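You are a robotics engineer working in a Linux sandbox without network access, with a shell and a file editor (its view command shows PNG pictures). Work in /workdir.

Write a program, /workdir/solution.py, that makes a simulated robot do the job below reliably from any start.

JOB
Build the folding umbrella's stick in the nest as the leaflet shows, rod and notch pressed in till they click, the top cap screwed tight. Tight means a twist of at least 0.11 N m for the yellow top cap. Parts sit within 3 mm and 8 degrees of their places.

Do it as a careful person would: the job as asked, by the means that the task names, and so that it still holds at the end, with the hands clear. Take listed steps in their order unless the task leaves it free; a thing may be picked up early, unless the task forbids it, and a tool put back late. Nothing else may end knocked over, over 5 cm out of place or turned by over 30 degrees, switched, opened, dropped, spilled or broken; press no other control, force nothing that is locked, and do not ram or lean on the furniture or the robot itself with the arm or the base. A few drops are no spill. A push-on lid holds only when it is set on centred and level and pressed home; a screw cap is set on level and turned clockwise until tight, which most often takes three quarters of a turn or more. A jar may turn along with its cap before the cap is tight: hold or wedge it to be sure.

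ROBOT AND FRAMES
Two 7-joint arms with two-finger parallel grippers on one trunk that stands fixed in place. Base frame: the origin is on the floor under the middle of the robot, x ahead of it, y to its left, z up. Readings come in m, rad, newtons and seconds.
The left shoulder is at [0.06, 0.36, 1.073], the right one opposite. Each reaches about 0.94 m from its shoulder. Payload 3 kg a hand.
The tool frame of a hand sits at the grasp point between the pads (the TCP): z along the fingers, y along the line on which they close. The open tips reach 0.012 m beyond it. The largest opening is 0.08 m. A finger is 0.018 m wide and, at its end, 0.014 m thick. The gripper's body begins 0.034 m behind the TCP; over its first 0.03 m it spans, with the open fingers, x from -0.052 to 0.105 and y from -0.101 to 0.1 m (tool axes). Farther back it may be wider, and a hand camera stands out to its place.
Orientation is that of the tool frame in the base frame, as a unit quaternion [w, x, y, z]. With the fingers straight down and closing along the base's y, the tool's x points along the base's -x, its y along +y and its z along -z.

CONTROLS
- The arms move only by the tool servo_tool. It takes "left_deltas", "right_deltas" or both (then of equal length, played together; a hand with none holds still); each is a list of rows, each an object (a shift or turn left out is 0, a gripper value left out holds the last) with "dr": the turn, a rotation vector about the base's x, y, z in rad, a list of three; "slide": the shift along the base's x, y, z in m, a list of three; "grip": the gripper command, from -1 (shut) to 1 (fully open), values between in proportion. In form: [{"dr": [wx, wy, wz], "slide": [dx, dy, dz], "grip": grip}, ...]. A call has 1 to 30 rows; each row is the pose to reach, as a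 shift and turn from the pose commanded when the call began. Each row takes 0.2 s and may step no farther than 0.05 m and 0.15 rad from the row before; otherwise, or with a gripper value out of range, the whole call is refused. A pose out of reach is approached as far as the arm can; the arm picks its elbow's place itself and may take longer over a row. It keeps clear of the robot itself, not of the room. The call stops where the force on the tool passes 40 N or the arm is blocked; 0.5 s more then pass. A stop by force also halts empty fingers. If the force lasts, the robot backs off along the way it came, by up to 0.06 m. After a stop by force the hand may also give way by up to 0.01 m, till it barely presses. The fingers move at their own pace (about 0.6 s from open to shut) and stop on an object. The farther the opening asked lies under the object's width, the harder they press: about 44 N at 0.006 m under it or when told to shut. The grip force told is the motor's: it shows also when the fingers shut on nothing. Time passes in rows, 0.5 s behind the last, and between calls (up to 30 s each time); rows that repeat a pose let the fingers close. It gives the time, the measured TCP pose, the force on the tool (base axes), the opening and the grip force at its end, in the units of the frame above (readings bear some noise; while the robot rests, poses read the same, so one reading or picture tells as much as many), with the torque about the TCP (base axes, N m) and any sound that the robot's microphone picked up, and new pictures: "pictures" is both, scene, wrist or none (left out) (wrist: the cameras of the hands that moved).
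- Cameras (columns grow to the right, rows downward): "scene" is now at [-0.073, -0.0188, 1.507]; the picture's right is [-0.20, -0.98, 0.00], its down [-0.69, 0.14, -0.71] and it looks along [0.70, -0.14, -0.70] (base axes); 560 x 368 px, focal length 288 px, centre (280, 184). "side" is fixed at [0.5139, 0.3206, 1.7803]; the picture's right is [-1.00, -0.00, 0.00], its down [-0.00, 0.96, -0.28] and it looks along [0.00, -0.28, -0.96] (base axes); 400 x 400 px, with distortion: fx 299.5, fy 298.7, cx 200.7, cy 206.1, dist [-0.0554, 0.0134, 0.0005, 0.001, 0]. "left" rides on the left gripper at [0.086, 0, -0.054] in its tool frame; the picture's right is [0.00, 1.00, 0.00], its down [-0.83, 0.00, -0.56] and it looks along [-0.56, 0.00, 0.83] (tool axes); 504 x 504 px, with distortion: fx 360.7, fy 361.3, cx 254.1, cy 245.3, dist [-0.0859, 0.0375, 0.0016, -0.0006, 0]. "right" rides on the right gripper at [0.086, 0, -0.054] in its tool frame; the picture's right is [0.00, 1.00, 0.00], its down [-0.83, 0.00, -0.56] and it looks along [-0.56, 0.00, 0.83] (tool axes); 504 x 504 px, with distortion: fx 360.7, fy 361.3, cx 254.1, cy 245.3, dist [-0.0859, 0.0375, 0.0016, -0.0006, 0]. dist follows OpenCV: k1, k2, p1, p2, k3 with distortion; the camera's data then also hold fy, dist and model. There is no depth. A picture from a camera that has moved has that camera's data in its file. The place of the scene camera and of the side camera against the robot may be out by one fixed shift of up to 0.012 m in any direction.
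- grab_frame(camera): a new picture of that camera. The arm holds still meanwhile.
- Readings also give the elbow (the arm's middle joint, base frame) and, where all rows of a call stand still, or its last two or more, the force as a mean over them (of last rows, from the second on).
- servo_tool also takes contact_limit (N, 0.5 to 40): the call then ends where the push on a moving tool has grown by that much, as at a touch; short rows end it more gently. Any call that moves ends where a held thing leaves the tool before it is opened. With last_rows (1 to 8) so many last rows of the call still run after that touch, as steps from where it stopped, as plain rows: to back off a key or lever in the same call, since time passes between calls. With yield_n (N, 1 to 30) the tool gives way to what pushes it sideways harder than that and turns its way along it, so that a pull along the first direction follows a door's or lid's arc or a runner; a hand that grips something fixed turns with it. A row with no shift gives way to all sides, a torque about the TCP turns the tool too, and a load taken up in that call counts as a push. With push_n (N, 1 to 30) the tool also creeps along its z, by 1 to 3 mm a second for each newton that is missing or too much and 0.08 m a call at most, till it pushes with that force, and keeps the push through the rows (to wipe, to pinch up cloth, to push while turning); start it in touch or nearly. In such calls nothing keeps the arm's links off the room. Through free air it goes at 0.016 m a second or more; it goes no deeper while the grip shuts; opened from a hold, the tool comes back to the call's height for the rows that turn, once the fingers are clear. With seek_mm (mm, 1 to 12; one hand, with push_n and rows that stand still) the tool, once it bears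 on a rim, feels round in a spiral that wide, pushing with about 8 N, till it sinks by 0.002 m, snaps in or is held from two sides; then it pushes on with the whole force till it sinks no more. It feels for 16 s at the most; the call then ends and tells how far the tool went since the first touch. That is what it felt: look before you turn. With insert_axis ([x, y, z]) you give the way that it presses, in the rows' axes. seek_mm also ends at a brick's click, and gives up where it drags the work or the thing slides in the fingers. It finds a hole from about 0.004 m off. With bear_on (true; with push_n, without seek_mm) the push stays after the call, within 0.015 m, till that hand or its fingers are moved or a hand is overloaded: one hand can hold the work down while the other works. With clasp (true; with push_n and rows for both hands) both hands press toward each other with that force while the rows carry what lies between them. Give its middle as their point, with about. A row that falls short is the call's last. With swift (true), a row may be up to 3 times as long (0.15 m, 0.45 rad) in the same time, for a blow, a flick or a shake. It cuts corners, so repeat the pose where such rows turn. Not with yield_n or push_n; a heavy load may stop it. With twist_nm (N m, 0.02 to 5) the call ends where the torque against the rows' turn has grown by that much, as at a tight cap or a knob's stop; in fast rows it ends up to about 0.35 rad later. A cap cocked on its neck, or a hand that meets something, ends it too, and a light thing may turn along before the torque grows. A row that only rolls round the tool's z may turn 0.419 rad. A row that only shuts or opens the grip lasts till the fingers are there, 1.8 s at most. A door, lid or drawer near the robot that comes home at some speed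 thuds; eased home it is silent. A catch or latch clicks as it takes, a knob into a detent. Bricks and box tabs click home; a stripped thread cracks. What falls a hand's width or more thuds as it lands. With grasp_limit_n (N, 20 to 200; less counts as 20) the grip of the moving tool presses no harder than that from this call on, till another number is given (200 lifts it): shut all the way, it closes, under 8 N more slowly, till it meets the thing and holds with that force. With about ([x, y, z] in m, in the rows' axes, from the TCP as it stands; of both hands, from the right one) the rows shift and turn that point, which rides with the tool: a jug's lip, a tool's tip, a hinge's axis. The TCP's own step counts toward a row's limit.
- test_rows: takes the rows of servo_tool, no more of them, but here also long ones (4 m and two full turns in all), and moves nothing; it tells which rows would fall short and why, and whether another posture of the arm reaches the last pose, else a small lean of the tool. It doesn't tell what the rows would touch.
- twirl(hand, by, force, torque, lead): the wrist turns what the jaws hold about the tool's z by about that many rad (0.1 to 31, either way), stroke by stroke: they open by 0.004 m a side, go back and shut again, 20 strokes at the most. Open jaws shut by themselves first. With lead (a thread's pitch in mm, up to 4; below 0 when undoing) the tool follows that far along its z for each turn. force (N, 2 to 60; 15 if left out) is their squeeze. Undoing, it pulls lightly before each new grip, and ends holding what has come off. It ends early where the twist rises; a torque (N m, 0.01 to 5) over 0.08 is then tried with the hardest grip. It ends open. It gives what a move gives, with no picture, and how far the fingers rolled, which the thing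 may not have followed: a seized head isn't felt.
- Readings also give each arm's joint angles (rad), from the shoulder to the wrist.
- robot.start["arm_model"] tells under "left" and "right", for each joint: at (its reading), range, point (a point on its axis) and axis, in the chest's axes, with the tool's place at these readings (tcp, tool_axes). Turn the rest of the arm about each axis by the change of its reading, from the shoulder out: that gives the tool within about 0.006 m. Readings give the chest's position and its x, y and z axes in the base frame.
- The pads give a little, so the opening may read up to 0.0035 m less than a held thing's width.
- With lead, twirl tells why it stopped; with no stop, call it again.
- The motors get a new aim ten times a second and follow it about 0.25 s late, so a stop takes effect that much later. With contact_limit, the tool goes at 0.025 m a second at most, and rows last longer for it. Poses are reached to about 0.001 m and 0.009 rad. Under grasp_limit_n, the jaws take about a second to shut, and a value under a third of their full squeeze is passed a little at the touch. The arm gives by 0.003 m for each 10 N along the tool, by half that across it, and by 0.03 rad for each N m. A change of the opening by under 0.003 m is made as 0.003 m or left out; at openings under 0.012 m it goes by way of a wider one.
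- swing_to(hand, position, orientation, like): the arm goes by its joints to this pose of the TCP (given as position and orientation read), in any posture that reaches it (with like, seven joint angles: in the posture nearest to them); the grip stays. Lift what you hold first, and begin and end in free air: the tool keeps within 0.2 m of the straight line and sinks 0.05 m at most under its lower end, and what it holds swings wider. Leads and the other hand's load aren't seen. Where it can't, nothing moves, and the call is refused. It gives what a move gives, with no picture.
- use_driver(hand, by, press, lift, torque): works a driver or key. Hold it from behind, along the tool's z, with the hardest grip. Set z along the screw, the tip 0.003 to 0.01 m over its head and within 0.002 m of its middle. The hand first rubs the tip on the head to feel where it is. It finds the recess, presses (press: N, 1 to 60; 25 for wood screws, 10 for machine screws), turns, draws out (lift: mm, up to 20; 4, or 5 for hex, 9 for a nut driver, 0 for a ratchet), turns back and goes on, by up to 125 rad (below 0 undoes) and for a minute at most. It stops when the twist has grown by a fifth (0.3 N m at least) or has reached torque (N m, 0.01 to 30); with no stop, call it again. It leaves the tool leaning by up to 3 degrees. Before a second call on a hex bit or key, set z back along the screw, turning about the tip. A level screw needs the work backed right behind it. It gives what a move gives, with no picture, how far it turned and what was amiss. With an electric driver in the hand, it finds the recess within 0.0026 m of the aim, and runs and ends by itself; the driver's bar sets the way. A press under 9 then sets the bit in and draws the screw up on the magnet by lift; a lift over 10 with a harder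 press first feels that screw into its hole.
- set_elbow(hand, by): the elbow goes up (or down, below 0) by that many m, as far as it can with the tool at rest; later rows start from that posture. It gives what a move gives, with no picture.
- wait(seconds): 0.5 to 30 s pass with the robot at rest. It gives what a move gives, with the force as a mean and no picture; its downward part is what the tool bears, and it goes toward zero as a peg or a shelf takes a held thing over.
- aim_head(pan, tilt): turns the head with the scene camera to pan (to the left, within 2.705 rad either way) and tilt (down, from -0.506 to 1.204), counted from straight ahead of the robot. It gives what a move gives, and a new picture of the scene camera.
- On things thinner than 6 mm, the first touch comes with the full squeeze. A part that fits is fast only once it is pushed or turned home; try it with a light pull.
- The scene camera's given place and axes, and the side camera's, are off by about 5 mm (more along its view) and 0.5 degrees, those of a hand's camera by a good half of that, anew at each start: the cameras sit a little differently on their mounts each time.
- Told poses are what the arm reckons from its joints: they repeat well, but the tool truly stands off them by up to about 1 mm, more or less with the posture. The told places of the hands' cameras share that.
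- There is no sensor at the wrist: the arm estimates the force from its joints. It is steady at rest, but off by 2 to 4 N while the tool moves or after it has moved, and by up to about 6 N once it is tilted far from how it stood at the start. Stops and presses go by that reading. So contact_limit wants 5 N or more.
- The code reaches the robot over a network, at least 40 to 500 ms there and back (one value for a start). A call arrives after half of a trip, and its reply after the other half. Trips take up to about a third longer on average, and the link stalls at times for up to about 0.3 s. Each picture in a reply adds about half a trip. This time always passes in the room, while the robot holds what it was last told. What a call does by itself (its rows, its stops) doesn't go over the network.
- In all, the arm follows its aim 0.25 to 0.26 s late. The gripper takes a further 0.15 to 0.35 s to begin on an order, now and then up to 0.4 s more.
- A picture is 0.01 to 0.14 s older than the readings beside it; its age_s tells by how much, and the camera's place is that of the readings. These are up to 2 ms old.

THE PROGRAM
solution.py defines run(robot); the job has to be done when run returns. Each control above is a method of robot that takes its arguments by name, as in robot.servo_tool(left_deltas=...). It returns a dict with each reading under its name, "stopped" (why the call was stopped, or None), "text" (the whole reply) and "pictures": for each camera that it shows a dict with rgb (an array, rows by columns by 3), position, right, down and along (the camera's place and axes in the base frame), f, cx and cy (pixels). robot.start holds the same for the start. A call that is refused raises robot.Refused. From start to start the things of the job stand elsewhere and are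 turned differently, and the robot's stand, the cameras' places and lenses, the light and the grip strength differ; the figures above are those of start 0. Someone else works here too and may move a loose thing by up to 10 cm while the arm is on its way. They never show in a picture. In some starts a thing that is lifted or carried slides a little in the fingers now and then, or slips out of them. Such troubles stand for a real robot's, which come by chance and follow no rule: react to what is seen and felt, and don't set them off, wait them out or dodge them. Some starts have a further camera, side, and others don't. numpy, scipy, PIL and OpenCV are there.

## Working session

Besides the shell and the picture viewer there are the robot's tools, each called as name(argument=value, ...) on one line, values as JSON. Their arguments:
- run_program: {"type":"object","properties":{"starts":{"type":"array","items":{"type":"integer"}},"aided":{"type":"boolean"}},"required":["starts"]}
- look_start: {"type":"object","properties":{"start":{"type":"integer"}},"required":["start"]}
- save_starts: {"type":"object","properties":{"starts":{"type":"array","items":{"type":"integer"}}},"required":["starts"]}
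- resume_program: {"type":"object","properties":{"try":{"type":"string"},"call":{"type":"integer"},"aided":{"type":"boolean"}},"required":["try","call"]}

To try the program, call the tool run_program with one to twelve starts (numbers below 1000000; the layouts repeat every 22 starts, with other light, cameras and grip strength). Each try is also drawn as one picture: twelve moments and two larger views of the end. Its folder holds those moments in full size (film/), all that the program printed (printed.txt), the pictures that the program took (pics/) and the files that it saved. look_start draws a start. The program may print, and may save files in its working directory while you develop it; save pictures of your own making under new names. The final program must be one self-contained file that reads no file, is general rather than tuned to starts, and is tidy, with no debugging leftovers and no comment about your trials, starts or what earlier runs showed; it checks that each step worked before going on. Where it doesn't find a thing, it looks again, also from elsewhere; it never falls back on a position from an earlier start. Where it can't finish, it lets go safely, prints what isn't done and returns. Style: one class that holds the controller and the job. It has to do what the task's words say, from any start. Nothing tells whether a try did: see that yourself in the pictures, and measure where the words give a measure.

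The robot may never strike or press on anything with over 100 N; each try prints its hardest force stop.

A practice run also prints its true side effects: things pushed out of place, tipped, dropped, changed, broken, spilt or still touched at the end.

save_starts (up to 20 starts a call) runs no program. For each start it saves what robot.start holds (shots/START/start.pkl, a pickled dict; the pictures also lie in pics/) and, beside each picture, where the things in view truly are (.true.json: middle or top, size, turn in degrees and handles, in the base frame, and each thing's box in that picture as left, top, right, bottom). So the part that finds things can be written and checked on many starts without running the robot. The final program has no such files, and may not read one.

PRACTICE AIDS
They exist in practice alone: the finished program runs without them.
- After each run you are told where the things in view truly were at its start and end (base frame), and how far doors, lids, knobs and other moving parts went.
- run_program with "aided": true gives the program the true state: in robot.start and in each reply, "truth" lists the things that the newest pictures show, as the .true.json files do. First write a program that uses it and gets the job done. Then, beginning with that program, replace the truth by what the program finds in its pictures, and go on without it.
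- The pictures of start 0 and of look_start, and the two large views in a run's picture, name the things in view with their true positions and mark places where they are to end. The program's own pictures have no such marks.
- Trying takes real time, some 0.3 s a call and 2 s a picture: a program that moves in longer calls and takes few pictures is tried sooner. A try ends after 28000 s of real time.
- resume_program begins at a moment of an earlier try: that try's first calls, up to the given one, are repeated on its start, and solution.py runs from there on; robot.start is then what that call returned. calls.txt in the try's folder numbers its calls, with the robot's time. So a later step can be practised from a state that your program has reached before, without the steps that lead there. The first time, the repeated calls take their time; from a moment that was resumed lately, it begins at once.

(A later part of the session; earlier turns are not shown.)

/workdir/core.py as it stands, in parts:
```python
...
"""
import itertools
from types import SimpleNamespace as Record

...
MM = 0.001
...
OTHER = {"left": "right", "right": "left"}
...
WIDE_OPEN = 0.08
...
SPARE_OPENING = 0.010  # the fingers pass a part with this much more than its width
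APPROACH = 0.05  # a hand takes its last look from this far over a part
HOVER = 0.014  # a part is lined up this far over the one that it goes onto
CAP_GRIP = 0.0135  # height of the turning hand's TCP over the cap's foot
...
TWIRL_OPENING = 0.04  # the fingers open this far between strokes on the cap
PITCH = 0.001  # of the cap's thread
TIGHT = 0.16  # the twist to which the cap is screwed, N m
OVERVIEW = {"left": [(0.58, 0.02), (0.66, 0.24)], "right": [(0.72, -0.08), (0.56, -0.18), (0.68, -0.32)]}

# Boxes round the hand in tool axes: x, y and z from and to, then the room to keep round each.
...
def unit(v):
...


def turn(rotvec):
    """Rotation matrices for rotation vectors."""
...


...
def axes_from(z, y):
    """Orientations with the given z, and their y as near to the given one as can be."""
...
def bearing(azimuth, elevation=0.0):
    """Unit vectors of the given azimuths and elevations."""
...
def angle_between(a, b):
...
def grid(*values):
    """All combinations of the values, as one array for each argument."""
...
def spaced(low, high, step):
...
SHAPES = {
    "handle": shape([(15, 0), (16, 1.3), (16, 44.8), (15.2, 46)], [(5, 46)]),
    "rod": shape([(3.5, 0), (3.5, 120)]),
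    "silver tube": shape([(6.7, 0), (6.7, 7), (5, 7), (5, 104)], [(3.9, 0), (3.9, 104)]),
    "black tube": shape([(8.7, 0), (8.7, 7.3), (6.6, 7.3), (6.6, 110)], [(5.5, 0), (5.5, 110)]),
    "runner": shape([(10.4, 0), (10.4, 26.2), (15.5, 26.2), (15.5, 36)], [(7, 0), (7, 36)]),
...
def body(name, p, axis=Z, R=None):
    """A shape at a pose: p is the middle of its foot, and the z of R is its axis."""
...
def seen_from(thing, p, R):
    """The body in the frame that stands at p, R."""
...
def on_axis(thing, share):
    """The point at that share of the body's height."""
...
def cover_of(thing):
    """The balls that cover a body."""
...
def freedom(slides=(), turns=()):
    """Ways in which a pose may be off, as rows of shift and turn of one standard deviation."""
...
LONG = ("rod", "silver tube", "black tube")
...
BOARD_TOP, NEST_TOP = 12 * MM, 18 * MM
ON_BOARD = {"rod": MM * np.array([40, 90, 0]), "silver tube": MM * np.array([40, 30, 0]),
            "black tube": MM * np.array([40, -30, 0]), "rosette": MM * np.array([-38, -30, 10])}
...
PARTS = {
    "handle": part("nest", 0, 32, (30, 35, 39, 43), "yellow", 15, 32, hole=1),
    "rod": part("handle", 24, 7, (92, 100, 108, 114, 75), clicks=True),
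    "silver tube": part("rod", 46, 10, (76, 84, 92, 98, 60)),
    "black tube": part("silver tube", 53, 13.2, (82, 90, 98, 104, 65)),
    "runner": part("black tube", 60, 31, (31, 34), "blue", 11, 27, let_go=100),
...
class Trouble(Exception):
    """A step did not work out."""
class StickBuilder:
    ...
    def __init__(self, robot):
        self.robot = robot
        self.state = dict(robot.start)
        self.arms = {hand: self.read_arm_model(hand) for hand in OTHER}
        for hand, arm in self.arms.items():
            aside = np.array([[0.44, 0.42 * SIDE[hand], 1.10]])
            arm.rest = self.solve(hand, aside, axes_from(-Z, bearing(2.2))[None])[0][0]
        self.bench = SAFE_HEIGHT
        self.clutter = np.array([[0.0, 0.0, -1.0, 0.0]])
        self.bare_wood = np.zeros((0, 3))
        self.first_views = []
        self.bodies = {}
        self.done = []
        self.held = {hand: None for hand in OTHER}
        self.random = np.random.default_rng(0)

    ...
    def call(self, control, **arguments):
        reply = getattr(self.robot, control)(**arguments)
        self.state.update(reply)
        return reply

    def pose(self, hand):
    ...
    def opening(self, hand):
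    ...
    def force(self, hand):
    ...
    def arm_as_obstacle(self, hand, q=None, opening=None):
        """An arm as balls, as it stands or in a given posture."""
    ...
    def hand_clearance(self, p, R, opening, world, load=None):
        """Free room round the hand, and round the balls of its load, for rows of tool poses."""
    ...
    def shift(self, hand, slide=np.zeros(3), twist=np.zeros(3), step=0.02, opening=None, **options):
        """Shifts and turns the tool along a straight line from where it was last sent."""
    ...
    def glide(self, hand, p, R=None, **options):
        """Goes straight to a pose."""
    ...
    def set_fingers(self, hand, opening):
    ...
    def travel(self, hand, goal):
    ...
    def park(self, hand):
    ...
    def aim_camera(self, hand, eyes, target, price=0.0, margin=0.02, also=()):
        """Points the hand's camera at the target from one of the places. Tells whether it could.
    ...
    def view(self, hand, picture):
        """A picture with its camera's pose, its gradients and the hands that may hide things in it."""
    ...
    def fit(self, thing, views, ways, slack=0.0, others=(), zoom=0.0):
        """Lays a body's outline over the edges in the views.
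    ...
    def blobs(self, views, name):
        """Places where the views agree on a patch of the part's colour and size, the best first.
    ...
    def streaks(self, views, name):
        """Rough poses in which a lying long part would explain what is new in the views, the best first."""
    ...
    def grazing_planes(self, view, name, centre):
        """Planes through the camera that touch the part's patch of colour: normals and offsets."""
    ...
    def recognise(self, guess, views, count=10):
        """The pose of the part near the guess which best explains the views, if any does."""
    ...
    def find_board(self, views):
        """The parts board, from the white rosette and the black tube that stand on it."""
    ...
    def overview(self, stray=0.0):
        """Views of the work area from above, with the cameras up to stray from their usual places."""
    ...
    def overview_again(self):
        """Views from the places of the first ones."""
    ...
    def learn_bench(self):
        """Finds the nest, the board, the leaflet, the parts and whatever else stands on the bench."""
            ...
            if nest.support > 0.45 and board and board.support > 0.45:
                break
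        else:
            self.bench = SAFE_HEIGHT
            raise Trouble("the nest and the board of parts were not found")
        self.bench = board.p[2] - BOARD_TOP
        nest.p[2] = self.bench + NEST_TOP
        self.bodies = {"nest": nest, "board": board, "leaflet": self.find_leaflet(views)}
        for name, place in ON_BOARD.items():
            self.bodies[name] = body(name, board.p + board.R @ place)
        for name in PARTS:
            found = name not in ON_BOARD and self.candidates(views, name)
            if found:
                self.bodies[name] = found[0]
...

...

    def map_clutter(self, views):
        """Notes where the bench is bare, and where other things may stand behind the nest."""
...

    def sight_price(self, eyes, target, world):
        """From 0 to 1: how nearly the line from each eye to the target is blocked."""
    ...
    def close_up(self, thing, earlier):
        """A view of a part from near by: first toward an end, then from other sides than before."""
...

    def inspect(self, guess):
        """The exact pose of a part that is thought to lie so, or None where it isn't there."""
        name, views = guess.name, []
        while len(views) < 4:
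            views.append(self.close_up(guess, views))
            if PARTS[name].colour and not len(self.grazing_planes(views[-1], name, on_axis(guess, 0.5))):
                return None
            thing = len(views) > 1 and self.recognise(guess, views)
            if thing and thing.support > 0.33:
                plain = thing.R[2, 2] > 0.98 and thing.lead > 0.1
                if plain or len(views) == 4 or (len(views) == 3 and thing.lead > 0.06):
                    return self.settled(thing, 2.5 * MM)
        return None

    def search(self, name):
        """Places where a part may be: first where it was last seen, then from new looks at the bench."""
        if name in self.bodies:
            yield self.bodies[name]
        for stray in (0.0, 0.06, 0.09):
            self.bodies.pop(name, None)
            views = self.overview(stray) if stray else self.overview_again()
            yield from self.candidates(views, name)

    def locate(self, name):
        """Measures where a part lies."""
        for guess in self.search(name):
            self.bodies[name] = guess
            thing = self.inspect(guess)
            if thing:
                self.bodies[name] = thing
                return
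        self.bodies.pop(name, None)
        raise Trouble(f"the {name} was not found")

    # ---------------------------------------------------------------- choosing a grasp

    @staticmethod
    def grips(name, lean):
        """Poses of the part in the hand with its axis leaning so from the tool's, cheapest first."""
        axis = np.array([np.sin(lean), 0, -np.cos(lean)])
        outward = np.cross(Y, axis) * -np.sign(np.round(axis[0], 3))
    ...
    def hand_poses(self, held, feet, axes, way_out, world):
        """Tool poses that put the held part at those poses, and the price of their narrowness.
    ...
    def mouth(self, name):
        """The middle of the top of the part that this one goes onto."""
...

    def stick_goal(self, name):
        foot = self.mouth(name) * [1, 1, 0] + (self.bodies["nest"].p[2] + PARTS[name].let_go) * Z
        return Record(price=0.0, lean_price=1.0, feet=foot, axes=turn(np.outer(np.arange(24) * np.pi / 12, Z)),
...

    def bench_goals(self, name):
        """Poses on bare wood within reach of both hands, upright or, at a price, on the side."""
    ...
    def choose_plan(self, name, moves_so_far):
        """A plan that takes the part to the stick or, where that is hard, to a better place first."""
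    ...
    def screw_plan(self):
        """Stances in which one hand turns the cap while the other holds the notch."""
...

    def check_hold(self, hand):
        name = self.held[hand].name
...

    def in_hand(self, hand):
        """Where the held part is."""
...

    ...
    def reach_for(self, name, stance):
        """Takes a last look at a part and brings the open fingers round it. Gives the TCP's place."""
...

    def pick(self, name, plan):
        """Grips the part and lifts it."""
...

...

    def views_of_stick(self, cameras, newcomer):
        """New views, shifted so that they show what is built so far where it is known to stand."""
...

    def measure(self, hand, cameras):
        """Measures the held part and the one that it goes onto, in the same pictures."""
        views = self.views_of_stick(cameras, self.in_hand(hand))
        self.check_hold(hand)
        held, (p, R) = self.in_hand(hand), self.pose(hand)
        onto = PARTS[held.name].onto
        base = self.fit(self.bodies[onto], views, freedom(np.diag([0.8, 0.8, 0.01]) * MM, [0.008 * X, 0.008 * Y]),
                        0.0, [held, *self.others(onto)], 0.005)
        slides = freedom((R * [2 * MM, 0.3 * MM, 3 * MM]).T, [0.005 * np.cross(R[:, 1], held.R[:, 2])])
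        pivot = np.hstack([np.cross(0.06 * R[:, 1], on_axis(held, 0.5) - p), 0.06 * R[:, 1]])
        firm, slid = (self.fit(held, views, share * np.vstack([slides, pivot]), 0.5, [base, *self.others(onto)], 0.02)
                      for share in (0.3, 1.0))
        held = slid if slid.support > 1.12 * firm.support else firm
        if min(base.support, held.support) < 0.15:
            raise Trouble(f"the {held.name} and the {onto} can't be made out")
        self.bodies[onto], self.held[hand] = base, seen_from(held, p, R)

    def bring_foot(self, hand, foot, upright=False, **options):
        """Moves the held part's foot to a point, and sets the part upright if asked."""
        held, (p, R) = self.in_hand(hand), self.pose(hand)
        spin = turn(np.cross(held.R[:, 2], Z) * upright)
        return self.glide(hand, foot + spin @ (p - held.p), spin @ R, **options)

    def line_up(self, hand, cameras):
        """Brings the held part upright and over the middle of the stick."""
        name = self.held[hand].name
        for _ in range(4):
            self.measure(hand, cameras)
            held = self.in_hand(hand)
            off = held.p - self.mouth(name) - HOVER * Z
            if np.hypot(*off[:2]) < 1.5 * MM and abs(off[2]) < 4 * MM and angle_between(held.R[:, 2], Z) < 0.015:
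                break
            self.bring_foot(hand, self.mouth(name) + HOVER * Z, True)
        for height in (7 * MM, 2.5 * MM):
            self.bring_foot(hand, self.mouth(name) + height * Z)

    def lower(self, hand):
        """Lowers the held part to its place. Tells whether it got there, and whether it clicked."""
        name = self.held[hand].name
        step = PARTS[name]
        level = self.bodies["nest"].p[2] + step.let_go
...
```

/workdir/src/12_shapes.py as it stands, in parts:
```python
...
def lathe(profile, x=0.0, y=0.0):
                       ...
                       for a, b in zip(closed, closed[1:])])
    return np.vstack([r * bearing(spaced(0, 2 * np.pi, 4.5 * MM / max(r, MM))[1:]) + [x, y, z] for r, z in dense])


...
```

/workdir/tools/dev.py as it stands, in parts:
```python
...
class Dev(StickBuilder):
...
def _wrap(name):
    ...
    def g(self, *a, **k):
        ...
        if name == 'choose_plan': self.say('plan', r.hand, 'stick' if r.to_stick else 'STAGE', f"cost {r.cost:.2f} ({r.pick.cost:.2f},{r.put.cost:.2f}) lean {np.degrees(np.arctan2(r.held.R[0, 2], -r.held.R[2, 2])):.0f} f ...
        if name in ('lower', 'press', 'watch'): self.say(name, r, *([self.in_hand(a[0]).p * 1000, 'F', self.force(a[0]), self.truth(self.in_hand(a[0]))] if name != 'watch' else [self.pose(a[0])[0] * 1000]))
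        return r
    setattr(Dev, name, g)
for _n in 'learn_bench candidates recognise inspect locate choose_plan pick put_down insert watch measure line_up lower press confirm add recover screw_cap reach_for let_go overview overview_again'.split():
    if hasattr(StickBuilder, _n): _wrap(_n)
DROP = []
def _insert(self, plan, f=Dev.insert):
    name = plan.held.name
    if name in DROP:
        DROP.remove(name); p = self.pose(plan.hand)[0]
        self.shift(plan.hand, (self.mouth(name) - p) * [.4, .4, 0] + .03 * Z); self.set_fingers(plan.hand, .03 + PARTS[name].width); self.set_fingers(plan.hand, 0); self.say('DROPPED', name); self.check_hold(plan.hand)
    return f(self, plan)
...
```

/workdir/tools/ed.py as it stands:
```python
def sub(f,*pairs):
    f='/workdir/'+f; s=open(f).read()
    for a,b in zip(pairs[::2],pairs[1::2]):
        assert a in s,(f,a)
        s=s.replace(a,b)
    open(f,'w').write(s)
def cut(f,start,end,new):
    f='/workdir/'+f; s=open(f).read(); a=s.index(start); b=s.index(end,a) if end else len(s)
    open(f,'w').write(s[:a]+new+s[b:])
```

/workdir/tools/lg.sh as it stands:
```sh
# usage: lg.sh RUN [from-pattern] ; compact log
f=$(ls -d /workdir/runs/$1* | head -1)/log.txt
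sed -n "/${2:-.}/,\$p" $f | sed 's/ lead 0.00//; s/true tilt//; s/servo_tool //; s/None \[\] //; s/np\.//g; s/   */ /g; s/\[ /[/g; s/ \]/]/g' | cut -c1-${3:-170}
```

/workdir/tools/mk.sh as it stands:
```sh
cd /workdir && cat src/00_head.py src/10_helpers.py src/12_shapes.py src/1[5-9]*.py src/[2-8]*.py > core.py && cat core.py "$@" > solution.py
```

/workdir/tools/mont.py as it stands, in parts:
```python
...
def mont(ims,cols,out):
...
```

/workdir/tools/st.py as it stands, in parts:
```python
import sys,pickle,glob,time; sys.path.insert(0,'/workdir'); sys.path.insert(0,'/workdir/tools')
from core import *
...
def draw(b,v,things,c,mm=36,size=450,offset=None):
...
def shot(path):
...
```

```bash
cd /workdir && cat > /tmp/e.py <<'E'
import sys; sys.path.insert(0,'/workdir/tools')
from ed import *
cut('src/60_look.py','        for name, place in ON_BOARD.items():','    def map_clutter(', '''        self.place_parts(views, list(PARTS))
        self.map_clutter(views)
        self.first_views = views

    def on_board(self, name):
        board = self.bodies["board"]
        return body(name, board.p + board.R @ ON_BOARD[name])

    def place_parts(self, views, names):
        """Notes roughly where these parts are."""
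        for name in names:
            for thing in [self.on_board(name)] if name in ON_BOARD else self.candidates(views, name)[:1]:
                self.bodies[name] = thing

    def candidates(self, views, name, hints=()):
        """Rough poses of what may be the part, the likeliest first. Hints are poses that it may well have."""
        others = [thing for key, thing in self.bodies.items() if key != name and key in PARTS]
        below = SHAPES[name].height * (1.0 if name in LONG else 0.5) * Z
        guesses = [(score, body(name, place - below)) for score, place in self.blobs(views, name)
                   if all(np.linalg.norm(place - on_axis(thing, 0.5)) > 0.02 for thing in others)]
        guesses = [(score, guess) for score, guess in guesses[:3] if score > guesses[0][0] - 0.15]
        guesses += self.streaks(views, name)[:3] if name in LONG else []
        found = [(score, self.recognise(guess, views, 5)) for score, guess in guesses]
        found = [(score + thing.support, self.settled(thing, 8 * MM)) for score, thing in found
                 if thing and (name not in LONG or thing.support > 0.3)]
        for hint in hints:
            thing = self.recognise(hint, views, 5)
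            found.append((0.4 + thing.support if thing else 0.0, hint))
        return [thing for _, thing in sorted(found, key=lambda entry: -entry[0])]

    def settled(self, thing, reach):
        """The body put down on the bench or the board, where it seems that near to resting on it."""
        form, axis = thing.shape, thing.R[:, 2]
        if thing.name in LONG and abs(axis[2]) < 0.07:
            axis = unit(unit(axis * [1, 1, 0]) * form.height + (PARTS[thing.name].width / 2 - form.radius) * Z)
            vars(thing).update(vars(body(thing.name, on_axis(thing, 0.5) - form.height / 2 * axis, axis)))
        board, cover = self.bodies["board"], cover_of(thing)[:, :3]
        on_board = np.all(np.abs((cover - board.p) @ board.R)[:, :2] < [0.07, 0.12], 1)
        gap = np.min(cover[:, 2] - self.bench - BOARD_TOP * on_board)
        thing.p = thing.p - gap * (-8 * MM < gap < reach) * Z
        return thing

''')
cut('src/60_look.py','    def inspect(self','    def locate(', '''    def inspect(self, guess):
        """The exact pose of a part that is thought to lie so, or None where it isn't there."""
        name, views = guess.name, []
        while len(views) < 4:
            views.append(self.close_up(guess, views))
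            if name not in LONG and not len(self.grazing_planes(views[-1], name, on_axis(guess, 0.5))):
                return None
            thing = len(views) > 1 and self.recognise(guess, views)
            if thing and thing.support > max(0.33, self.covered_support(thing, views)):
                plain = thing.R[2, 2] > 0.98 and thing.lead > 0.1
                if plain or len(views) == 4 or (len(views) == 3 and thing.lead > 0.06):
                    level = freedom(2 * MM * np.array([X, Y]), [0.02 * Z])
                    return self.fit(self.settled(thing, 3 * MM), views, level, 1.0, self.others(name))
        return None

    def covered_support(self, thing, views):
        """For a tube on the stick, how well the thinner part that it would cover explains the views."""
        onto = PARTS[thing.name].onto
        if thing.name in LONG and onto in LONG and onto in self.done and self.threaded(thing):
            return self.fit(self.bodies[onto], views, freedom(1.5 * MM * np.eye(3), [0.02 * X, 0.02 * Y]), 1.0).support
        return 0.0

    def search(self, name):
        """Places where a part may be: first where it was last seen, then from new looks at the bench."""
        if name in self.bodies:
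            yield self.bodies[name]
        self.bodies.pop(name, None)
        views = self.overview_again()
        board = self.find_board(views)
        if board and board.support > 0.45:
            self.bodies["board"] = body("board", board.p * [1, 1, 0] + (self.bench + BOARD_TOP) * Z, R=board.R)
        self.place_parts(views, [other for other in PARTS if other != name and other not in self.done])
        hints = [self.seated(name)] + [self.on_board(name) for _ in ON_BOARD.keys() & {name}]
        hints += [body(name, self.mouth(name) - 8 * MM * Z)] if name == "runner" else []
        yield from self.candidates(views, name, hints)
        if name not in LONG:
            self.bodies.pop(name, None)
            yield from self.candidates(self.overview(0.08), name)

''')
sub('src/70_grasp.py','''    def stick_goal(self, name):
''','''    def seated(self, name):
        """The part in its place on the stick."""
        return body(name, self.mouth(name) * [1, 1, 0] + (self.bodies["nest"].p[2] + PARTS[name].seat) * Z)

    def threaded(self, thing):
        """Whether the part stands in or round the one that it goes onto."""
        off = thing.p - self.mouth(thing.name)
        return np.hypot(*off[:2]) < 5 * MM and off[2] < 0 and thing.R[2, 2] > 0.98

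    def stick_goal(self, name):
''')
sub('src/15_class.py','        self.state.update(reply)\n','        self.state.update(reply)\n        self.clicked |= "snap" in reply["text"]\n',
 '        self.done = []\n','        self.done = []\n        self.clicked = False\n')
sub('src/00_head.py','PITCH = 0.001  # of the cap\'s thread\n','PITCH = 0.001  # of the cap\'s thread\nTHREAD = 0.004  # the cap comes down this far as it is screwed on\nSKIRT_WIDTH = 0.0196\n')
cut('src/80_job.py','    def check_hold(','    def in_hand(','''    def grips_width(self, hand, width):
        return -4 * MM < self.opening(hand) - width < 2.5 * MM

    def check_hold(self, hand):
        name = self.held[hand].name
        if not self.grips_width(hand, PARTS[name].width):
            raise Trouble(f"the {name} is no longer in the {hand} hand")

''')
cut('src/80_job.py','    def pick(self','    def views_of_stick(','''    def pick(self, name, stance):
        """Grips the part and lifts it."""
        hand = stance.hand
        self.park(OTHER[hand])
        self.reach_for(name, stance)
        self.set_fingers(hand, 0.0)
        if not self.grips_width(hand, PARTS[name].width):
            self.withdraw(stance)
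            raise Trouble(f"the fingers did not close on the {name}")
        held = seen_from(self.bodies.pop(name), *self.pose(hand))
        self.held[hand] = body(name, held.p * [1, 0, 1], R=axes_from(held.R[:, 2] * [1, 0, 1], Y))
        self.shift(hand, APPROACH * Z, step=0.01)
        self.check_hold(hand)

    def withdraw(self, stance):
        self.set_fingers(stance.hand, stance.opening)
        self.shift(stance.hand, stance.way_out)

    def let_go(self, hand):
        """Opens the fingers and draws them off upward. Gives the pose at which the part was left."""
        thing, self.held[hand] = self.in_hand(hand), None
        self.set_fingers(hand, PARTS[thing.name].width + SPARE_OPENING)
        self.shift(hand, 0.04 * Z, step=0.012)
        return thing

    def put_down(self, stance):
        """Sets the held part on the bench."""
        hand, name = stance.hand, self.held[stance.hand].name
        self.travel(hand, stance.before)
        self.glide(hand, stance.p - 0.5 * MM * Z, stance.R, step=0.005, contact_limit=6)
        self.bodies[name] = self.let_go(hand)

    def set_aside(self, hand):
        """Sets the held part down wherever there is room for it."""
        self.park(OTHER[hand])
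        held, world = self.held[hand], self.world()
        for goal in self.bench_goals(held.name):
            stance = self.stance(hand, self.hand_poses(held, goal.feet, goal.axes, goal.rise * Z, world), world)
            if stance.cost < np.inf:
                return self.put_down(stance)
        raise Trouble(f"there is no place to set the {held.name} down")

    # ---------------------------------------------------------------- building the stick

    def watch(self, hand, target, postures=(), shunned=()):
        """Points this hand's camera at the target across the other's view. Gives the cameras that show it.

        It leaves room for the other arm's postures, and looks from another side than the shunned places.
        """
        holder = OTHER[hand]
        p, R = self.pose(holder)
        azimuth, elevation, distance = grid(np.arange(24) * np.pi / 12, np.radians([8, 20, 35]), [0.16, 0.21, 0.27])
        ways = bearing(azimuth, elevation)
        eyes = target + ways * distance[:, None]
        across = np.abs(unit(ways * [1, 1, 0]) @ unit((p + R @ self.arms[holder].eye - target) * [1, 1, 0] + 1e-9))
        fixed = np.vstack([self.clutter, cover_of(self.bodies["leaflet"]), self.arm_as_obstacle(holder)])
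        price = 8 * distance + 3 * across ** 2 + elevation + 4 * self.sight_price(eyes, target, fixed)
        for place in shunned:
            price += 6 * np.maximum(0, 1 - angle_between(ways * [1, 1, 0], (place - target) * [1, 1, 0]))
        self.set_fingers(hand, WIDE_OPEN)
        aimed = self.aim_camera(hand, eyes, target, price, 0.015, [self.arm_as_obstacle(holder, q) for q in postures])
        return list(OTHER) if aimed else [holder]

''')
cut('src/80_job.py','    def measure(self',None,'''    def measure(self, hand, cameras):
        """Measures the held part and the one that it goes onto, in the same pictures. Tells whether it could."""
        views = self.views_of_stick(cameras, self.in_hand(hand))
        self.check_hold(hand)
        expected, (p, R) = self.in_hand(hand), self.pose(hand)
        onto = PARTS[expected.name].onto
        base = self.fit(self.bodies[onto], views, freedom(np.diag([0.8, 0.8, 0.01]) * MM, [0.008 * X, 0.008 * Y]),
                        0.0, [expected, *self.others(onto)], 0.005)
        slides = freedom((R * [2 * MM, 0.3 * MM, 3 * MM]).T, [0.005 * np.cross(R[:, 1], expected.R[:, 2])])
        pivot = np.hstack([np.cross(0.06 * R[:, 1], on_axis(expected, 0.5) - p), 0.06 * R[:, 1]])
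        held = None
        for slide, gain in ((0.3, 1.0), (1.0, 1.12), (3.0, 1.25)):
            seen = self.fit(expected, views, slide * np.vstack([slides, pivot]), 0.5, [base, *self.others(onto)], 0.02)
            held = seen if not held or seen.support > gain * held.support else held
        if min(base.support, held.support) > 0.15:
            self.bodies[onto], self.held[hand] = base, seen_from(held, p, R)
        return min(base.support, held.support) > 0.15

    def bring_foot(self, hand, offset, upright=False, **options):
        """Moves the held part's foot to that offset from the stick's mouth, and sets the part upright if asked."""
        held, (p, R) = self.in_hand(hand), self.pose(hand)
        spin = turn(np.cross(held.R[:, 2], Z) * upright)
        self.glide(hand, self.mouth(held.name) + offset + spin @ (p - held.p), spin @ R, **options)
        self.check_hold(hand)

    def line_up(self, hand, cameras):
        """Brings the held part upright and over the middle of the stick. Tells whether it got there."""
        for _ in range(4):
            if not self.measure(hand, cameras):
                return False
            held = self.in_hand(hand)
            off = held.p - self.mouth(held.name) - HOVER * Z
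            if np.hypot(*off[:2]) < 1.5 * MM and abs(off[2]) < 4 * MM and angle_between(held.R[:, 2], Z) < 0.015:
                return True
            self.bring_foot(hand, HOVER * Z, True)
        return np.linalg.norm(off) < 5 * MM

    def lower(self, hand, offset):
        """Lowers the held part from that offset over the mouth. Tells whether it got to its place."""
        for height in (7 * MM, 2.5 * MM):
            self.bring_foot(hand, offset + height * Z, contact_limit=8)
        name = self.held[hand].name
        level = self.bodies["nest"].p[2] + PARTS[name].let_go
        beyond = 1.5 * MM * (PARTS[name].let_go == PARTS[name].seat)
        self.shift(hand, (level - beyond - self.in_hand(hand).p[2]) * Z, step=0.005, contact_limit=8)
        self.check_hold(hand)
        # A long part may have slid along its axis unseen, so that it arrives early.
        short = 0.6 * (self.mouth(name)[2] - level) if name in LONG else 2.5 * MM
        return self.in_hand(hand).p[2] - level < short

    def press(self, hand):
        """Pushes the held part down till it clicks, and eases off again. Tells whether it clicked."""
        idle, depth = self.force(hand)[2], 0.0
        while not self.clicked and depth < 0.03 and self.force(hand)[2] - idle < 27:
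            depth += 4 * MM
            if self.shift(hand, -4 * MM * Z, step=0.002)["stopped"]:
                return self.clicked
        if depth:
            self.shift(hand, min(depth, (self.force(hand)[2] - idle) / 1600) * Z, step=0.004)
        return self.clicked

    def insert(self, stance):
        """Sets the held part onto the stick, presses it home if it is to click, and lets go."""
        hand, name, shunned = stance.hand, self.held[stance.hand].name, []
        self.travel(hand, stance.before)
        self.bring_foot(hand, HOVER * Z, contact_limit=6)
        for attempt in range(3):
            cameras = self.watch(OTHER[hand], self.mouth(name) + HOVER / 2 * Z, [stance.there], shunned)
            shunned.append(self.pose(OTHER[hand])[0])
            around = (1 + 0.6 * attempt) * MM * bearing((np.arange(6 * bool(attempt)) + attempt / 2) * np.pi / 3)
            if self.line_up(hand, cameras) and any(self.lower(hand, offset) for offset in [np.zeros(3), *around]):
                if not PARTS[name].clicks or self.press(hand):
                    self.bodies[name] = self.let_go(hand)
                    return self.confirm(self.seated(name), cameras, 3.5 * MM)
            self.shift(hand, (self.mouth(name)[2] + HOVER - self.in_hand(hand).p[2]) * Z, step=0.01)
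            self.check_hold(hand)
        raise Trouble(f"the {name} does not go into its place")

    def confirm(self, wanted, cameras, tolerance):
        """Checks in new pictures that a part sits on the stick at the wanted height."""
        name = wanted.name
        seen = self.fit(wanted, self.views_of_stick(cameras, wanted),
                        freedom(np.diag([1, 1, 1.5]) * MM, [0.01 * X, 0.01 * Y]), 0.5, self.others(name), 0.01)
        if seen.support < 0.2 or abs(seen.p[2] - wanted.p[2]) > tolerance:
            raise Trouble(f"the {name} does not sit in its place")
        self.bodies[name] = body(name, seen.p * [1, 1, 0] + wanted.p[2] * Z)

    def turn_tight(self, stance):
        """Turns the cap stroke by stroke till it has twice withstood the full twist. Tells whether it has."""
        hand, place, turned, tight = stance.hand, self.reach_for("cap", stance), 0.0, 0
        lowest = self.seated("cap").p[2] + CAP_GRIP - THREAD
        for _ in range(int(45 / stance.stroke)):
            reply = self.call("twirl", hand=hand, by=stance.stroke, force=15, torque=TIGHT, lead=PITCH / MM)
            turned += reply["fingers rolled"]
            tight = tight + 1 if "torque asked for" in reply["text"] else 0
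            if tight == 2 or reply["stopped"]:
                break
            self.glide(hand, np.append(place[:2], max(place[2] - turned * PITCH / (2 * np.pi), lowest)), stance.R)
        self.withdraw(stance)
        return tight == 2

    def screw_cap(self):
        """Screws the cap tight while the other hand keeps the notch from turning."""
        plan = self.screw_plan()
        turner, holder = plan.turner, plan.holder
        self.park(turner.hand)
        self.reach_for("notch", holder)
        try:
            self.set_fingers(holder.hand, 0.0)
            if not self.grips_width(holder.hand, SKIRT_WIDTH):
                raise Trouble("the fingers did not close on the notch")
            if not self.turn_tight(turner):
                raise Trouble("the cap did not come tight")
        finally:
            self.withdraw(holder)
        tight = body("cap", self.seated("cap").p - THREAD * Z)
        self.confirm(tight, self.watch(holder.hand, tight.p), THREAD / 2)

    def is_on(self, name):
        """Whether the part was last seen in its place, and has clicked if it is to."""
        thing, seated = self.bodies[name], self.seated(name)
        return (self.threaded(thing) and thing.p[2] - seated.p[2] < 3 * MM and angle_between(thing.R[:, 2], Z) < 0.08
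                and (self.clicked or not PARTS[name].clicks))

    def add(self, name):
        """Fetches a part and puts it on the stick, beginning anew where something goes wrong."""
        moves, self.clicked = 0, False
        for attempt in range(10):
            try:
                if attempt or name not in ON_BOARD:
                    self.locate(name)
                if self.is_on(name):
                    self.bodies[name] = self.seated(name)
                else:
                    plan = self.choose_plan(name, moves)
                    self.pick(name, plan.pick)
                    if not plan.to_stick:
                        self.put_down(plan.put)
                        moves += 1
                        continue
                    self.insert(plan.put)
                return self.screw_cap() if name == "cap" else None
            except (Trouble, self.robot.Refused) as trouble:
                print(f"Trying again: {trouble}.")
                self.empty_hands()
        raise Trouble(f"the {name} could not be put on")

    def empty_hands(self):
        """Sets down what is still held, and opens a hand that has lost its part or has it on the stick."""
        for hand in OTHER:
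            if self.held[hand] and self.opening(hand) > 3 * MM and not self.threaded(self.in_hand(hand)):
                with contextlib.suppress(Trouble):
                    self.set_aside(hand)
            if self.held[hand] and self.opening(hand) > 3 * MM and not self.threaded(self.in_hand(hand)):
                self.set_aside(hand)
            if self.held[hand]:
                self.let_go(hand)

    def build(self):
        """Does the job, or as much of it as can be done, and takes the hands away."""
        try:
            self.learn_bench()
            for name in PARTS:
                self.add(name)
                self.done.append(name)
            print("The stick is built and its cap is tight.")
        except (Trouble, self.robot.Refused) as trouble:
            print(f"Giving up: {trouble}. Not done: {', '.join(name for name in PARTS if name not in self.done)}.")
        for hand in OTHER:
            with contextlib.suppress(Trouble, self.robot.Refused):
                self.park(hand)
''')
sub('src/00_head.py','import itertools\n','import contextlib\nimport itertools\n')
sub('tools/dev.py',"add recover screw_cap","add empty_hands set_aside turn_tight screw_cap",
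"""def _insert(self, plan, f=Dev.insert):
    name = plan.held.name
""","""def _insert(self, plan, f=Dev.insert):
    name = self.held[plan.hand].name
""",
"self.shift(plan.hand, (self.mouth(name) - p) * [.4, .4, 0] + .03 * Z); self.set_fingers(plan.hand, .03 + PARTS[name].width)",
"rng = np.random.default_rng(int(time.time())); self.shift(plan.hand, (self.mouth(name) - p) * [1, 1, 0] * rng.uniform(.2, .6) + rng.uniform(.02, .06) * Z, np.append(rng.normal(0, .08, 2), 0)); self.set_fingers(plan.hand, .02 + PARTS[name].width)",
"if name in ('lower', 'press', 'watch')","if name in ('lower', 'press', 'watch', )")
E
python3 /tmp/e.py && echo "DROP += ['rod','silver tube','black tube','rosette']; Dev.screw_cap = lambda self: None" > /tmp/x.py && sh tools/mk.sh tools/dev.py /tmp/x.py && python3 -c "import solution" && python3 -m pyflakes core.py; rm -f log.txt
cat > /tmp/a.py <<'E'
import sys; sys.path.insert(0,'/workdir/tools')
from st import *
b,v=views('022_start13','shot_*inspect.pkl',196,208)
g=b.bodies['rod']; thing=b.recognise(g,v); print(on_axis(thing,.5),thing.R[:,2])
t=b.fit(b.settled(thing,3*MM),v,freedom(2*MM*np.array([X,Y]),[.02*Z]),1.0,b.others('rod')); print(on_axis(t,.5),t.R[:,2],t.support)
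b.bodies['rod']=t; t0=time.time()
r=b.choose_plan('rod',0); print(r.hand,r.to_stick,r.cost,r.pick.cost,r.put.cost,r.held.p,r.held.R[:,2],r.pick.R[:,2],r.put.p,r.put.R[:,2],time.time()-t0)
E
python3 /tmp/a.py
```

```text
[0.619 0.168 0.721] [-0.998  0.059  0.016]
[0.618 0.167 0.724] [-0.998  0.068  0.   ] 0.4432776706189884
python3.13: No module named pyflakes
Traceback (most recent call last):
  File "/tmp/a.py", line 7, in <module>
    r=b.choose_plan('rod',0); print(r.hand,r.to_stick,r.cost,r.pick.cost,r.put.cost,r.held.p,r.held.R[:,2],r.pick.R[:,2],r.put.p,r.put.R[:,2],time.time()-t0)
  File "/workdir/core.py", line 1306, in choose_plan
    raise Trouble(f"no hand can get at the {name}")
core.Trouble: no hand can get at the rod
```

```bash
cd /workdir && cat > /tmp/a.py <<'E'
import sys; sys.path.insert(0,'/workdir/tools')
from st import *
b,v=views('022_start13','shot_*inspect.pkl',196,208)
g=b.bodies['rod']; thing=b.recognise(g,v)
t=b.fit(b.settled(thing,3*MM),v,freedom(2*MM*np.array([X,Y]),[.02*Z]),1.0,b.others('rod'))
b.bodies['rod']=t; world=b.world(without=['rod']); thing=t
level = np.cross(Z, thing.R[:, 2]) + 1e-6 * Y
rolls = axes_from(thing.R[:, 2], level) @ turn(np.outer(np.radians(np.arange(0, 360, 15)), Z))
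goal=b.stick_goal('rod')
print(cover_of(t)[:,2].min()-b.bench)
for lean in (-90,-75,-60,60,75,90):
    for grip in b.grips('rod',np.radians(lean)):
        picks=b.hand_poses(grip.held,thing.p,rolls,APPROACH*Z,world)
        if len(picks.p):
            puts=b.hand_poses(grip.held,goal.feet,goal.axes,goal.rise*Z,world)
            print(lean,grip.held.p,round(grip.price,2),len(picks.p),len(puts.p),[round(b.stance(h,picks,world).cost,2) for h in OTHER],[round(b.stance(h,puts,world).cost,2) for h in OTHER])
E
python3 /tmp/a.py
```

```text
0.0
```

```bash
cd /workdir && cat >> /tmp/a.py <<'E'
grip=b.grips('rod',np.radians(90))
print([(g.held.p*1000) for g in grip][:20])
for g in grip:
    R=rolls@g.held.R.T; p=thing.p-R@g.held.p; k=np.argmin(R[:,2,2])
    if g.held.p[2]>.009: print(p[k],R[k,:,2],[(n,round(1000*b.hand_clearance(p[k:k+1],R[k:k+1],.017,w)[0],1)) for n,w in [('clutter',b.clutter)]+[(n,cover_of(x)) for n,x in b.bodies.items() if n in ('nest','board','leaflet')]])
E
python3 /tmp/a.py
```

```text
0.0
[array([-92. ,   0. ,   3.5]), array([-100. ,    0. ,    3.5]), array([-92.,   0.,   6.]), array([-108. ,    0. ,    3.5]), array([-100.,    0.,    6.]), array([-92.,   0.,   8.]), array([-114. ,    0. ,    3.5]), array([-92. ,   0. ,   9.5]), array([-108.,    0.,    6.]), array([-100.,    0.,    8.]), array([-75. ,   0. ,   3.5]), array([-100. ,    0. ,    9.5]), array([-114.,    0.,    6.]), array([-108.,    0.,    8.]), array([-108. ,    0. ,    9.5]), array([-75.,   0.,   6.]), array([-114.,    0.,    8.]), array([-114. ,    0. ,    9.5]), array([-75.,   0.,   8.]), array([-75. ,   0. ,   9.5])]
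[0.586 0.169 0.733] [ 0.  0. -1.] [('clutter', np.float64(-0.2)), ('nest', np.float64(-0.2)), ('board', np.float64(-0.2)), ('leaflet', np.float64(-0.2))]
[0.578 0.17  0.733] [ 0.  0. -1.] [('clutter', np.float64(-0.2)), ('nest', np.float64(-0.2)), ('board', np.float64(-0.2)), ('leaflet', np.float64(-0.2))]
[0.57  0.17  0.733] [ 0.  0. -1.] [('clutter', np.float64(-0.2)), ('nest', np.float64(-0.2)), ('board', np.float64(-0.2)), ('leaflet', np.float64(-0.2))]
[0.564 0.171 0.733] [ 0.  0. -1.] [('clutter', np.float64(-0.2)), ('nest', np.float64(-0.2)), ('board', np.float64(-0.2)), ('leaflet', np.float64(-0.2))]
[0.603 0.168 0.733] [ 0.  0. -1.] [('clutter', np.float64(-0.2)), ('nest', np.float64(-0.2)), ('board', np.float64(-0.2)), ('leaflet', np.float64(-0.2))]
```

```bash
cd /workdir && cat > /tmp/e.py <<'E'
import sys; sys.path.insert(0,'/workdir/tools')
from ed import *
sub('src/12_shapes.py','''    return np.vstack([r * bearing(spaced(0, 2 * np.pi, 4.5 * MM / max(r, MM))[1:]) + [x, y, z] for r, z in dense])
''','''    steps = np.minimum(4.5 * MM / np.maximum(dense[:, 0], MM), 0.53)
    return np.vstack([r * bearing(spaced(0, 2 * np.pi, step)[1:]) + [x, y, z] for (r, z), step in zip(dense, steps)])
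''')
E
python3 /tmp/e.py && sh tools/mk.sh tools/dev.py /tmp/x.py && head -15 /tmp/a.py > /tmp/a2.py && sed -i '$d' /tmp/a2.py && head -16 /tmp/a.py > /tmp/a2.py; sed -i '/^grip=b.grips/,$d' /tmp/a2.py; cat >> /tmp/a2.py <<'E'
t0=time.time()
r=b.choose_plan('rod',0); print(r.hand,r.to_stick,r.cost,r.pick.cost,r.put.cost,r.held.p,r.held.R[:,2],r.pick.R[:,2],r.put.p,r.put.R[:,2],time.time()-t0)
E
python3 /tmp/a2.py
```

```text
0.0
-90 [0.092 0.    0.01 ] 0.48 1 10 [np.float64(0.27), np.float64(0.31)] [np.float64(3.78), np.float64(0.28)]
-90 [0.1  0.   0.01] 0.63 1 10 [np.float64(0.26), np.float64(0.3)] [np.float64(3.6), np.float64(0.28)]
-90 [0.108 0.    0.01 ] 0.78 1 10 [np.float64(0.26), np.float64(0.3)] [np.float64(3.42), np.float64(0.28)]
-90 [0.114 0.    0.01 ] 0.93 1 10 [np.float64(0.26), np.float64(0.3)] [np.float64(3.29), np.float64(0.28)]
-90 [0.075 0.    0.01 ] 1.08 1 0 [np.float64(0.27), np.float64(0.31)] [inf, inf]
90 [-0.092  0.     0.01 ] 0.48 1 10 [np.float64(0.22), np.float64(0.31)] [np.float64(0.21), inf]
90 [-0.1   0.    0.01] 0.63 1 10 [np.float64(0.22), np.float64(0.31)] [np.float64(0.21), inf]
90 [-0.108  0.     0.01 ] 0.78 1 10 [np.float64(0.22), np.float64(0.31)] [np.float64(0.2), inf]
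90 [-0.114  0.     0.01 ] 0.93 1 10 [np.float64(0.22), np.float64(0.3)] [np.float64(0.2), np.float64(1.26)]
90 [-0.075  0.     0.01 ] 1.08 1 9 [np.float64(0.22), np.float64(0.31)] [np.float64(0.21), inf]
right True 2.9393571931154576 0.30569038246271785 0.2828704838578432 [0.092 0.    0.01 ] [-1.  0. -0.] [ 0. -0. -1.] [0.668 0.22  0.855] [ 0.259  0.966 -0.   ] 0.5660488605499268
```

run_program(starts=[13,16], aided=true)

```text
start 13: the program ran to its end; ended at 641 s after 196 calls; force stops 0; side effects: none; picture: runs/023_start13/film.png
truly, at the start (base frame, m): yellow handle middle [0.636, 0.141, 0.743], turned -4.0 degrees; silver tube middle [0.68, 0.03, 0.784], turned -90.0 degrees; black tube middle [0.68, -0.03, 0.787], turned -90.0 degrees; blue runner middle [0.606, -0.14, 0.738], turned -155.0 degrees; white rosette middle [0.602, -0.03, 0.744], turned -90.0 degrees; thin inner rod middle [0.68, 0.09, 0.792], turned -90.0 degrees; grey notch middle [0.746, -0.117, 0.735], turned 53.0 degrees; yellow top cap middle [0.524, 0.1, 0.728], turned 95.0 degrees; handle nest middle [0.67, 0.23, 0.736], turned -90.0 degrees; stick leaflet middle [0.638, 0.521, 0.853], turned -90.0 degrees; stick parts board middle [0.64, 0.0, 0.737], turned -90.0 degrees; stretcher middle [0.778, 0.389, 0.721], turned to 0.0 degrees (shut 0.0, open 165.0); stretcher middle [0.796, 0.385, 0.721], turned to 0.0 degrees (shut 0.0, open 165.0); stretcher middle [0.812, 0.381, 0.721], turned to 0.0 degrees (shut 0.0, open 165.0); single notch middle [0.855, 0.22, 0.726], turned -90.0 degrees; stretcher middle [0.83, 0.389, 0.721], turned to 0.0 degrees (shut 0.0, open 165.0)
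truly, at the end (base frame, m): yellow handle middle [0.671, 0.23, 0.761], turned 88.0 degrees; silver tube middle [0.68, 0.03, 0.784], turned -90.0 degrees; black tube middle [0.68, -0.03, 0.787], turned -90.0 degrees; blue runner middle [0.606, -0.14, 0.738], turned -155.0 degrees; white rosette middle [0.602, -0.03, 0.744], turned -90.0 degrees; thin inner rod middle [0.699, 0.23, 0.741], turned -16.0 degrees; grey notch middle [0.746, -0.117, 0.735], turned 53.0 degrees; yellow top cap middle [0.524, 0.1, 0.728], turned 95.0 degrees; stick leaflet middle [0.638, 0.521, 0.853], turned -90.0 degrees
truly, parts that move: stretcher turns from 0 (shut) to 165 (open) degrees: 0 at the start, 0 to 0 on the way, 0 at the end; stretcher turns from 0 (shut) to 165 (open) degrees: 0 at the start, 0 to 0 on the way, 0 at the end; stretcher turns from 0 (shut) to 165 (open) degrees: 0 at the start, 0 to 0 on the way, 0 at the end; stretcher turns from 0 (shut) to 165 (open) degrees: 0 at the start, 0 to 0 on the way, 0 at the end; handle of the blue end nippers turns from 0 (shut) to 15 (open) degrees: 15 at the start, 15 to 15 on the way, 15 at the end; stretcher turns from 0 (shut) to 165 (open) degrees: 0 at the start, 0 to 0 on the way, 0 at the end; stretcher turns from 0 (shut) to 165 (open) degrees: 0 at the start, 0 to 0 on the way, 0 at the end; spare end of the long tie wire turns from -130 (shut) to 130 (open) degrees: 0 at the start, 0 to 0 on the way, 0 at the end
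Trying again: the rod is no longer in the left hand.
Trying again: no hand can get at the rod.
Trying again: no hand can get at the rod.
Trying again: no hand can get at the rod.
Trying again: no hand can get at the rod.
Trying again: no hand can get at the rod.
Trying again: no hand can get at the rod.
Trying again: no hand can get at the rod.
Trying again: no hand can get at the rod.
Trying again: no hand can get at the rod.
Giving up: the rod could not be put on. Not done: rod, silver tube, black tube, runner, notch, rosette, cap.

start 16: the program ran to its end; ended at 622 s after 234 calls; force stops 0; side effects: none; picture: runs/023_start16/film.png
truly, at the start (base frame, m): yellow handle middle [0.757, -0.062, 0.743], turned -71.0 degrees; silver tube middle [0.695, -0.051, 0.784], turned -82.0 degrees; black tube middle [0.704, -0.111, 0.787], turned -82.0 degrees; blue runner middle [0.66, -0.225, 0.738], turned -10.0 degrees; white rosette middle [0.627, -0.122, 0.744], turned -82.0 degrees; thin inner rod middle [0.686, 0.008, 0.792], turned -82.0 degrees; grey notch middle [0.519, -0.223, 0.735], turned 172.0 degrees; yellow top cap middle [0.548, -0.074, 0.728], turned -87.0 degrees; handle nest middle [0.67, 0.13, 0.736], turned -90.0 degrees; stick parts board middle [0.66, -0.087, 0.737], turned -82.0 degrees; stretcher middle [0.778, 0.289, 0.721], turned to 0.0 degrees (shut 0.0, open 165.0); stick leaflet middle [0.631, 0.459, 0.853], turned -94.0 degrees; stretcher middle [0.796, 0.285, 0.721], turned to 0.0 degrees (shut 0.0, open 165.0); stretcher middle [0.812, 0.281, 0.721], turned to 0.0 degrees (shut 0.0, open 165.0); single notch middle [0.855, 0.12, 0.726], turned -90.0 degrees; single notch middle [0.855, 0.075, 0.726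], turned -75.0 degrees
truly, at the end (base frame, m): yellow handle middle [0.67, 0.13, 0.761], turned 148.0 degrees; silver tube middle [0.694, -0.052, 0.784], turned -82.0 degrees; black tube middle [0.703, -0.111, 0.787], turned -82.0 degrees; blue runner middle [0.66, -0.225, 0.738], turned -10.0 degrees; white rosette middle [0.625, -0.122, 0.744], turned -82.0 degrees; thin inner rod middle [0.567, 0.183, 0.724], turned 149.0 degrees; grey notch middle [0.519, -0.223, 0.735], turned 172.0 degrees; yellow top cap middle [0.548, -0.074, 0.728], turned -87.0 degrees; stick leaflet middle [0.631, 0.459, 0.853], turned -94.0 degrees
truly, parts that move: stretcher turns from 0 (shut) to 165 (open) degrees: 0 at the start, 0 to 0 on the way, 0 at the end; stretcher turns from 0 (shut) to 165 (open) degrees: 0 at the start, 0 to 0 on the way, 0 at the end; stretcher turns from 0 (shut) to 165 (open) degrees: 0 at the start, 0 to 0 on the way, 0 at the end; handle of the blue end nippers turns from 0 (shut) to 15 (open) degrees: 15 at the start, 15 to 15 on the way, 15 at the end; stretcher turns from 0 (shut) to 165 (open) degrees: 0 at the start, 0 to 0 on the way, 0 at the end; stretcher turns from 0 (shut) to 165 (open) degrees: 0 at the start, 0 to 0 on the way, 0 at the end; stretcher turns from 0 (shut) to 165 (open) degrees: 0 at the start, 0 to 0 on the way, 0 at the end; desk fan vanes turns from 0 (shut) to 180 (open) degrees: 0 at the start, 0 to 0 on the way, 0 at the end
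Trying again: the rod is no longer in the left hand.
Trying again: no hand can get at the rod.
Trying again: no hand can get at the rod.
Trying again: no hand can get at the rod.
Trying again: no hand can get at the rod.
Trying again: no hand can get at the rod.
Trying again: no hand can get at the rod.
Trying again: no hand can get at the rod.
Trying again: no hand can get at the rod.
Giving up: the rod could not be put on. Not done: rod, silver tube, black tube, runner, notch, rosette, cap.
```

```bash
cd /workdir && sh tools/lg.sh 023_start13 'DROPPED' 200 | head -9;  sh tools/lg.sh 023_start16 'DROPPED' 200 | head -24; cat > /tmp/a.py <<'E'
import sys; sys.path.insert(0,'/workdir/tools')
from st import *
ims=[]
for r in ('023_start13','023_start16'):
    fs=sorted(glob.glob(f'/workdir/runs/{r}/shot_*inspect.pkl'))[-3:]
    for f in fs:
        b,v=shot(f.split('/runs/')[1]); ims.append(draw(b,v[0],[b.bodies['rod']],on_axis(b.bodies['rod'],.5),mm=110,size=450))
mont(ims,3,'/workdir/v/a.png')
E
python3 /tmp/a.py
```

```text
 68 144 DROPPED rod
 68 144 empty_hands
 68 144 let_go left
 70 147 overview_again
 87 174 candidates runner [606.12 -140.14 720.98] tilt 0.2 s 0.54 lead 0.30 err [0.05 -0.18 0.98] 0
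 87 174 candidates notch [746.5 -118.23 721.61] tilt 4.0 s 0.36 lead 0.09 err [-0.1 -0.38 1.58] 0 notch [831.24 -16.09 714.3] tilt 30.1 s 0.26 lead 0.01 err [91.28 96.43 -7.72] true tilt 0
 87 174 candidates cap [523.86 100.14 721.45] tilt 2.4 s 0.57 lead 0.17 err [0.01 -0.18 1.85] 0
 87 174 candidates rod [717.42 286.99 740.38] tilt 90.0 s 0.60 lead 1.00 err [1.37 -0.54 -0.62] 90 rod [693.72 203.18 730.39] tilt 7.2 s 0.34 lead 1.00 err [-12.73 -25.95 48.92] true tilt 90 rod [680.
100 208 inspect rod [714.2 290.53 734.35] tilt 90.0 s 0.60 err [-1.78 2.99 -6.65] 90
 66 145 DROPPED rod
 66 145 empty_hands
 66 145 let_go left
 68 149 overview_again
 85 180 candidates runner [659.6 -224.39 719.82] tilt 3.2 s 0.55 lead 0.29 err [-0.5 -0.39 -0.21] 0
 85 180 candidates notch [517.79 -223.73 719.33] tilt 0.5 s 0.43 lead 0.13 err [-1.13 -0.62 -0.67] 0 notch [838.43 -115.19 737.08] tilt 164.7 s 0.25 lead 0.01 err [318.78 103.9 -12.38] true tilt 0
 85 180 candidates cap [548.25 -74.1 719.7] tilt 2.1 s 0.64 lead 0.28 err [-0.06 -0.06 0.09] 0
 85 180 candidates rod [687.53 47.58 734.74] tilt 90.0 s 0.46 lead 1.00 err [1.55 0.22 -0.26] 90 rod [687.06 7.38 731.24] tilt 0.0 s 0.00 err [-29.94 11.38 56.24] true tilt 90 rod [670.71 130.31 761.2
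 97 219 inspect rod [687.04 48.62 734.74] tilt 90.0 s 0.47 err [1.1 1.28 -0.26] 90
 97 219 plan left STAGE cost 9.37 (3.38,0.21) lean 115 foot [-70.51 0. -22.76] to [547.41 150.98 790.24] tilt 30 43s
 97 219 pick rod
100 255 reach_for rod
107 270 fit rod [686.79 48.11 734.73] tilt 90.0 s 0.43 err [0.85 0.77 -0.27] 90 moved [-0.26 -0.51 -0.01] off [0. 0.]
109 274 . left [727.6 -13.1 743.5] F [-0.1 3. 0.7] open 17.0
111 278 put_down
117 294 . left stopped in row 12 (left hand): the force on the tool changed by as much as was asked; the commanded pose now lies on the row's line, as far along as the tool got [] [547.4 151.2 791.] F
117 294 let_go left
130 322 inspect None
130 322 overview_again
148 359 candidates runner [659.71 -226.81 719.35] tilt 0.6 s 0.54 lead 0.28 err [-0.45 -1.93 -0.65] 0
148 359 candidates notch [517.09 -223.16 719.54] tilt 1.7 s 0.43 lead 0.16 err [-1.46 -0.15 -0.47] 0 notch [839.02 -108.73 731.94] tilt 76.4 s 0.22 err [316.82 100.05 0.48] true tilt 0
148 359 candidates cap [548.12 -73.86 719.68] tilt 2.1 s 0.64 lead 0.21 err [-0.18 0.11 0.07] 0
148 359 candidates rod [539.14 129.58 722.74] tilt 90.0 s 0.72 lead 1.00 err [3.18 -2.07 -1.26] 90 rod [686.31 7.47 731.24] tilt 0.0 s 0.00 err [119.31 -175.53 67.24] true tilt 90 rod [670.71 130.31 7
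161 399 inspect rod [538.41 130.22 722.74] tilt 90.0 s 0.60 err [2.17 -1.27 -1.26] 90
```

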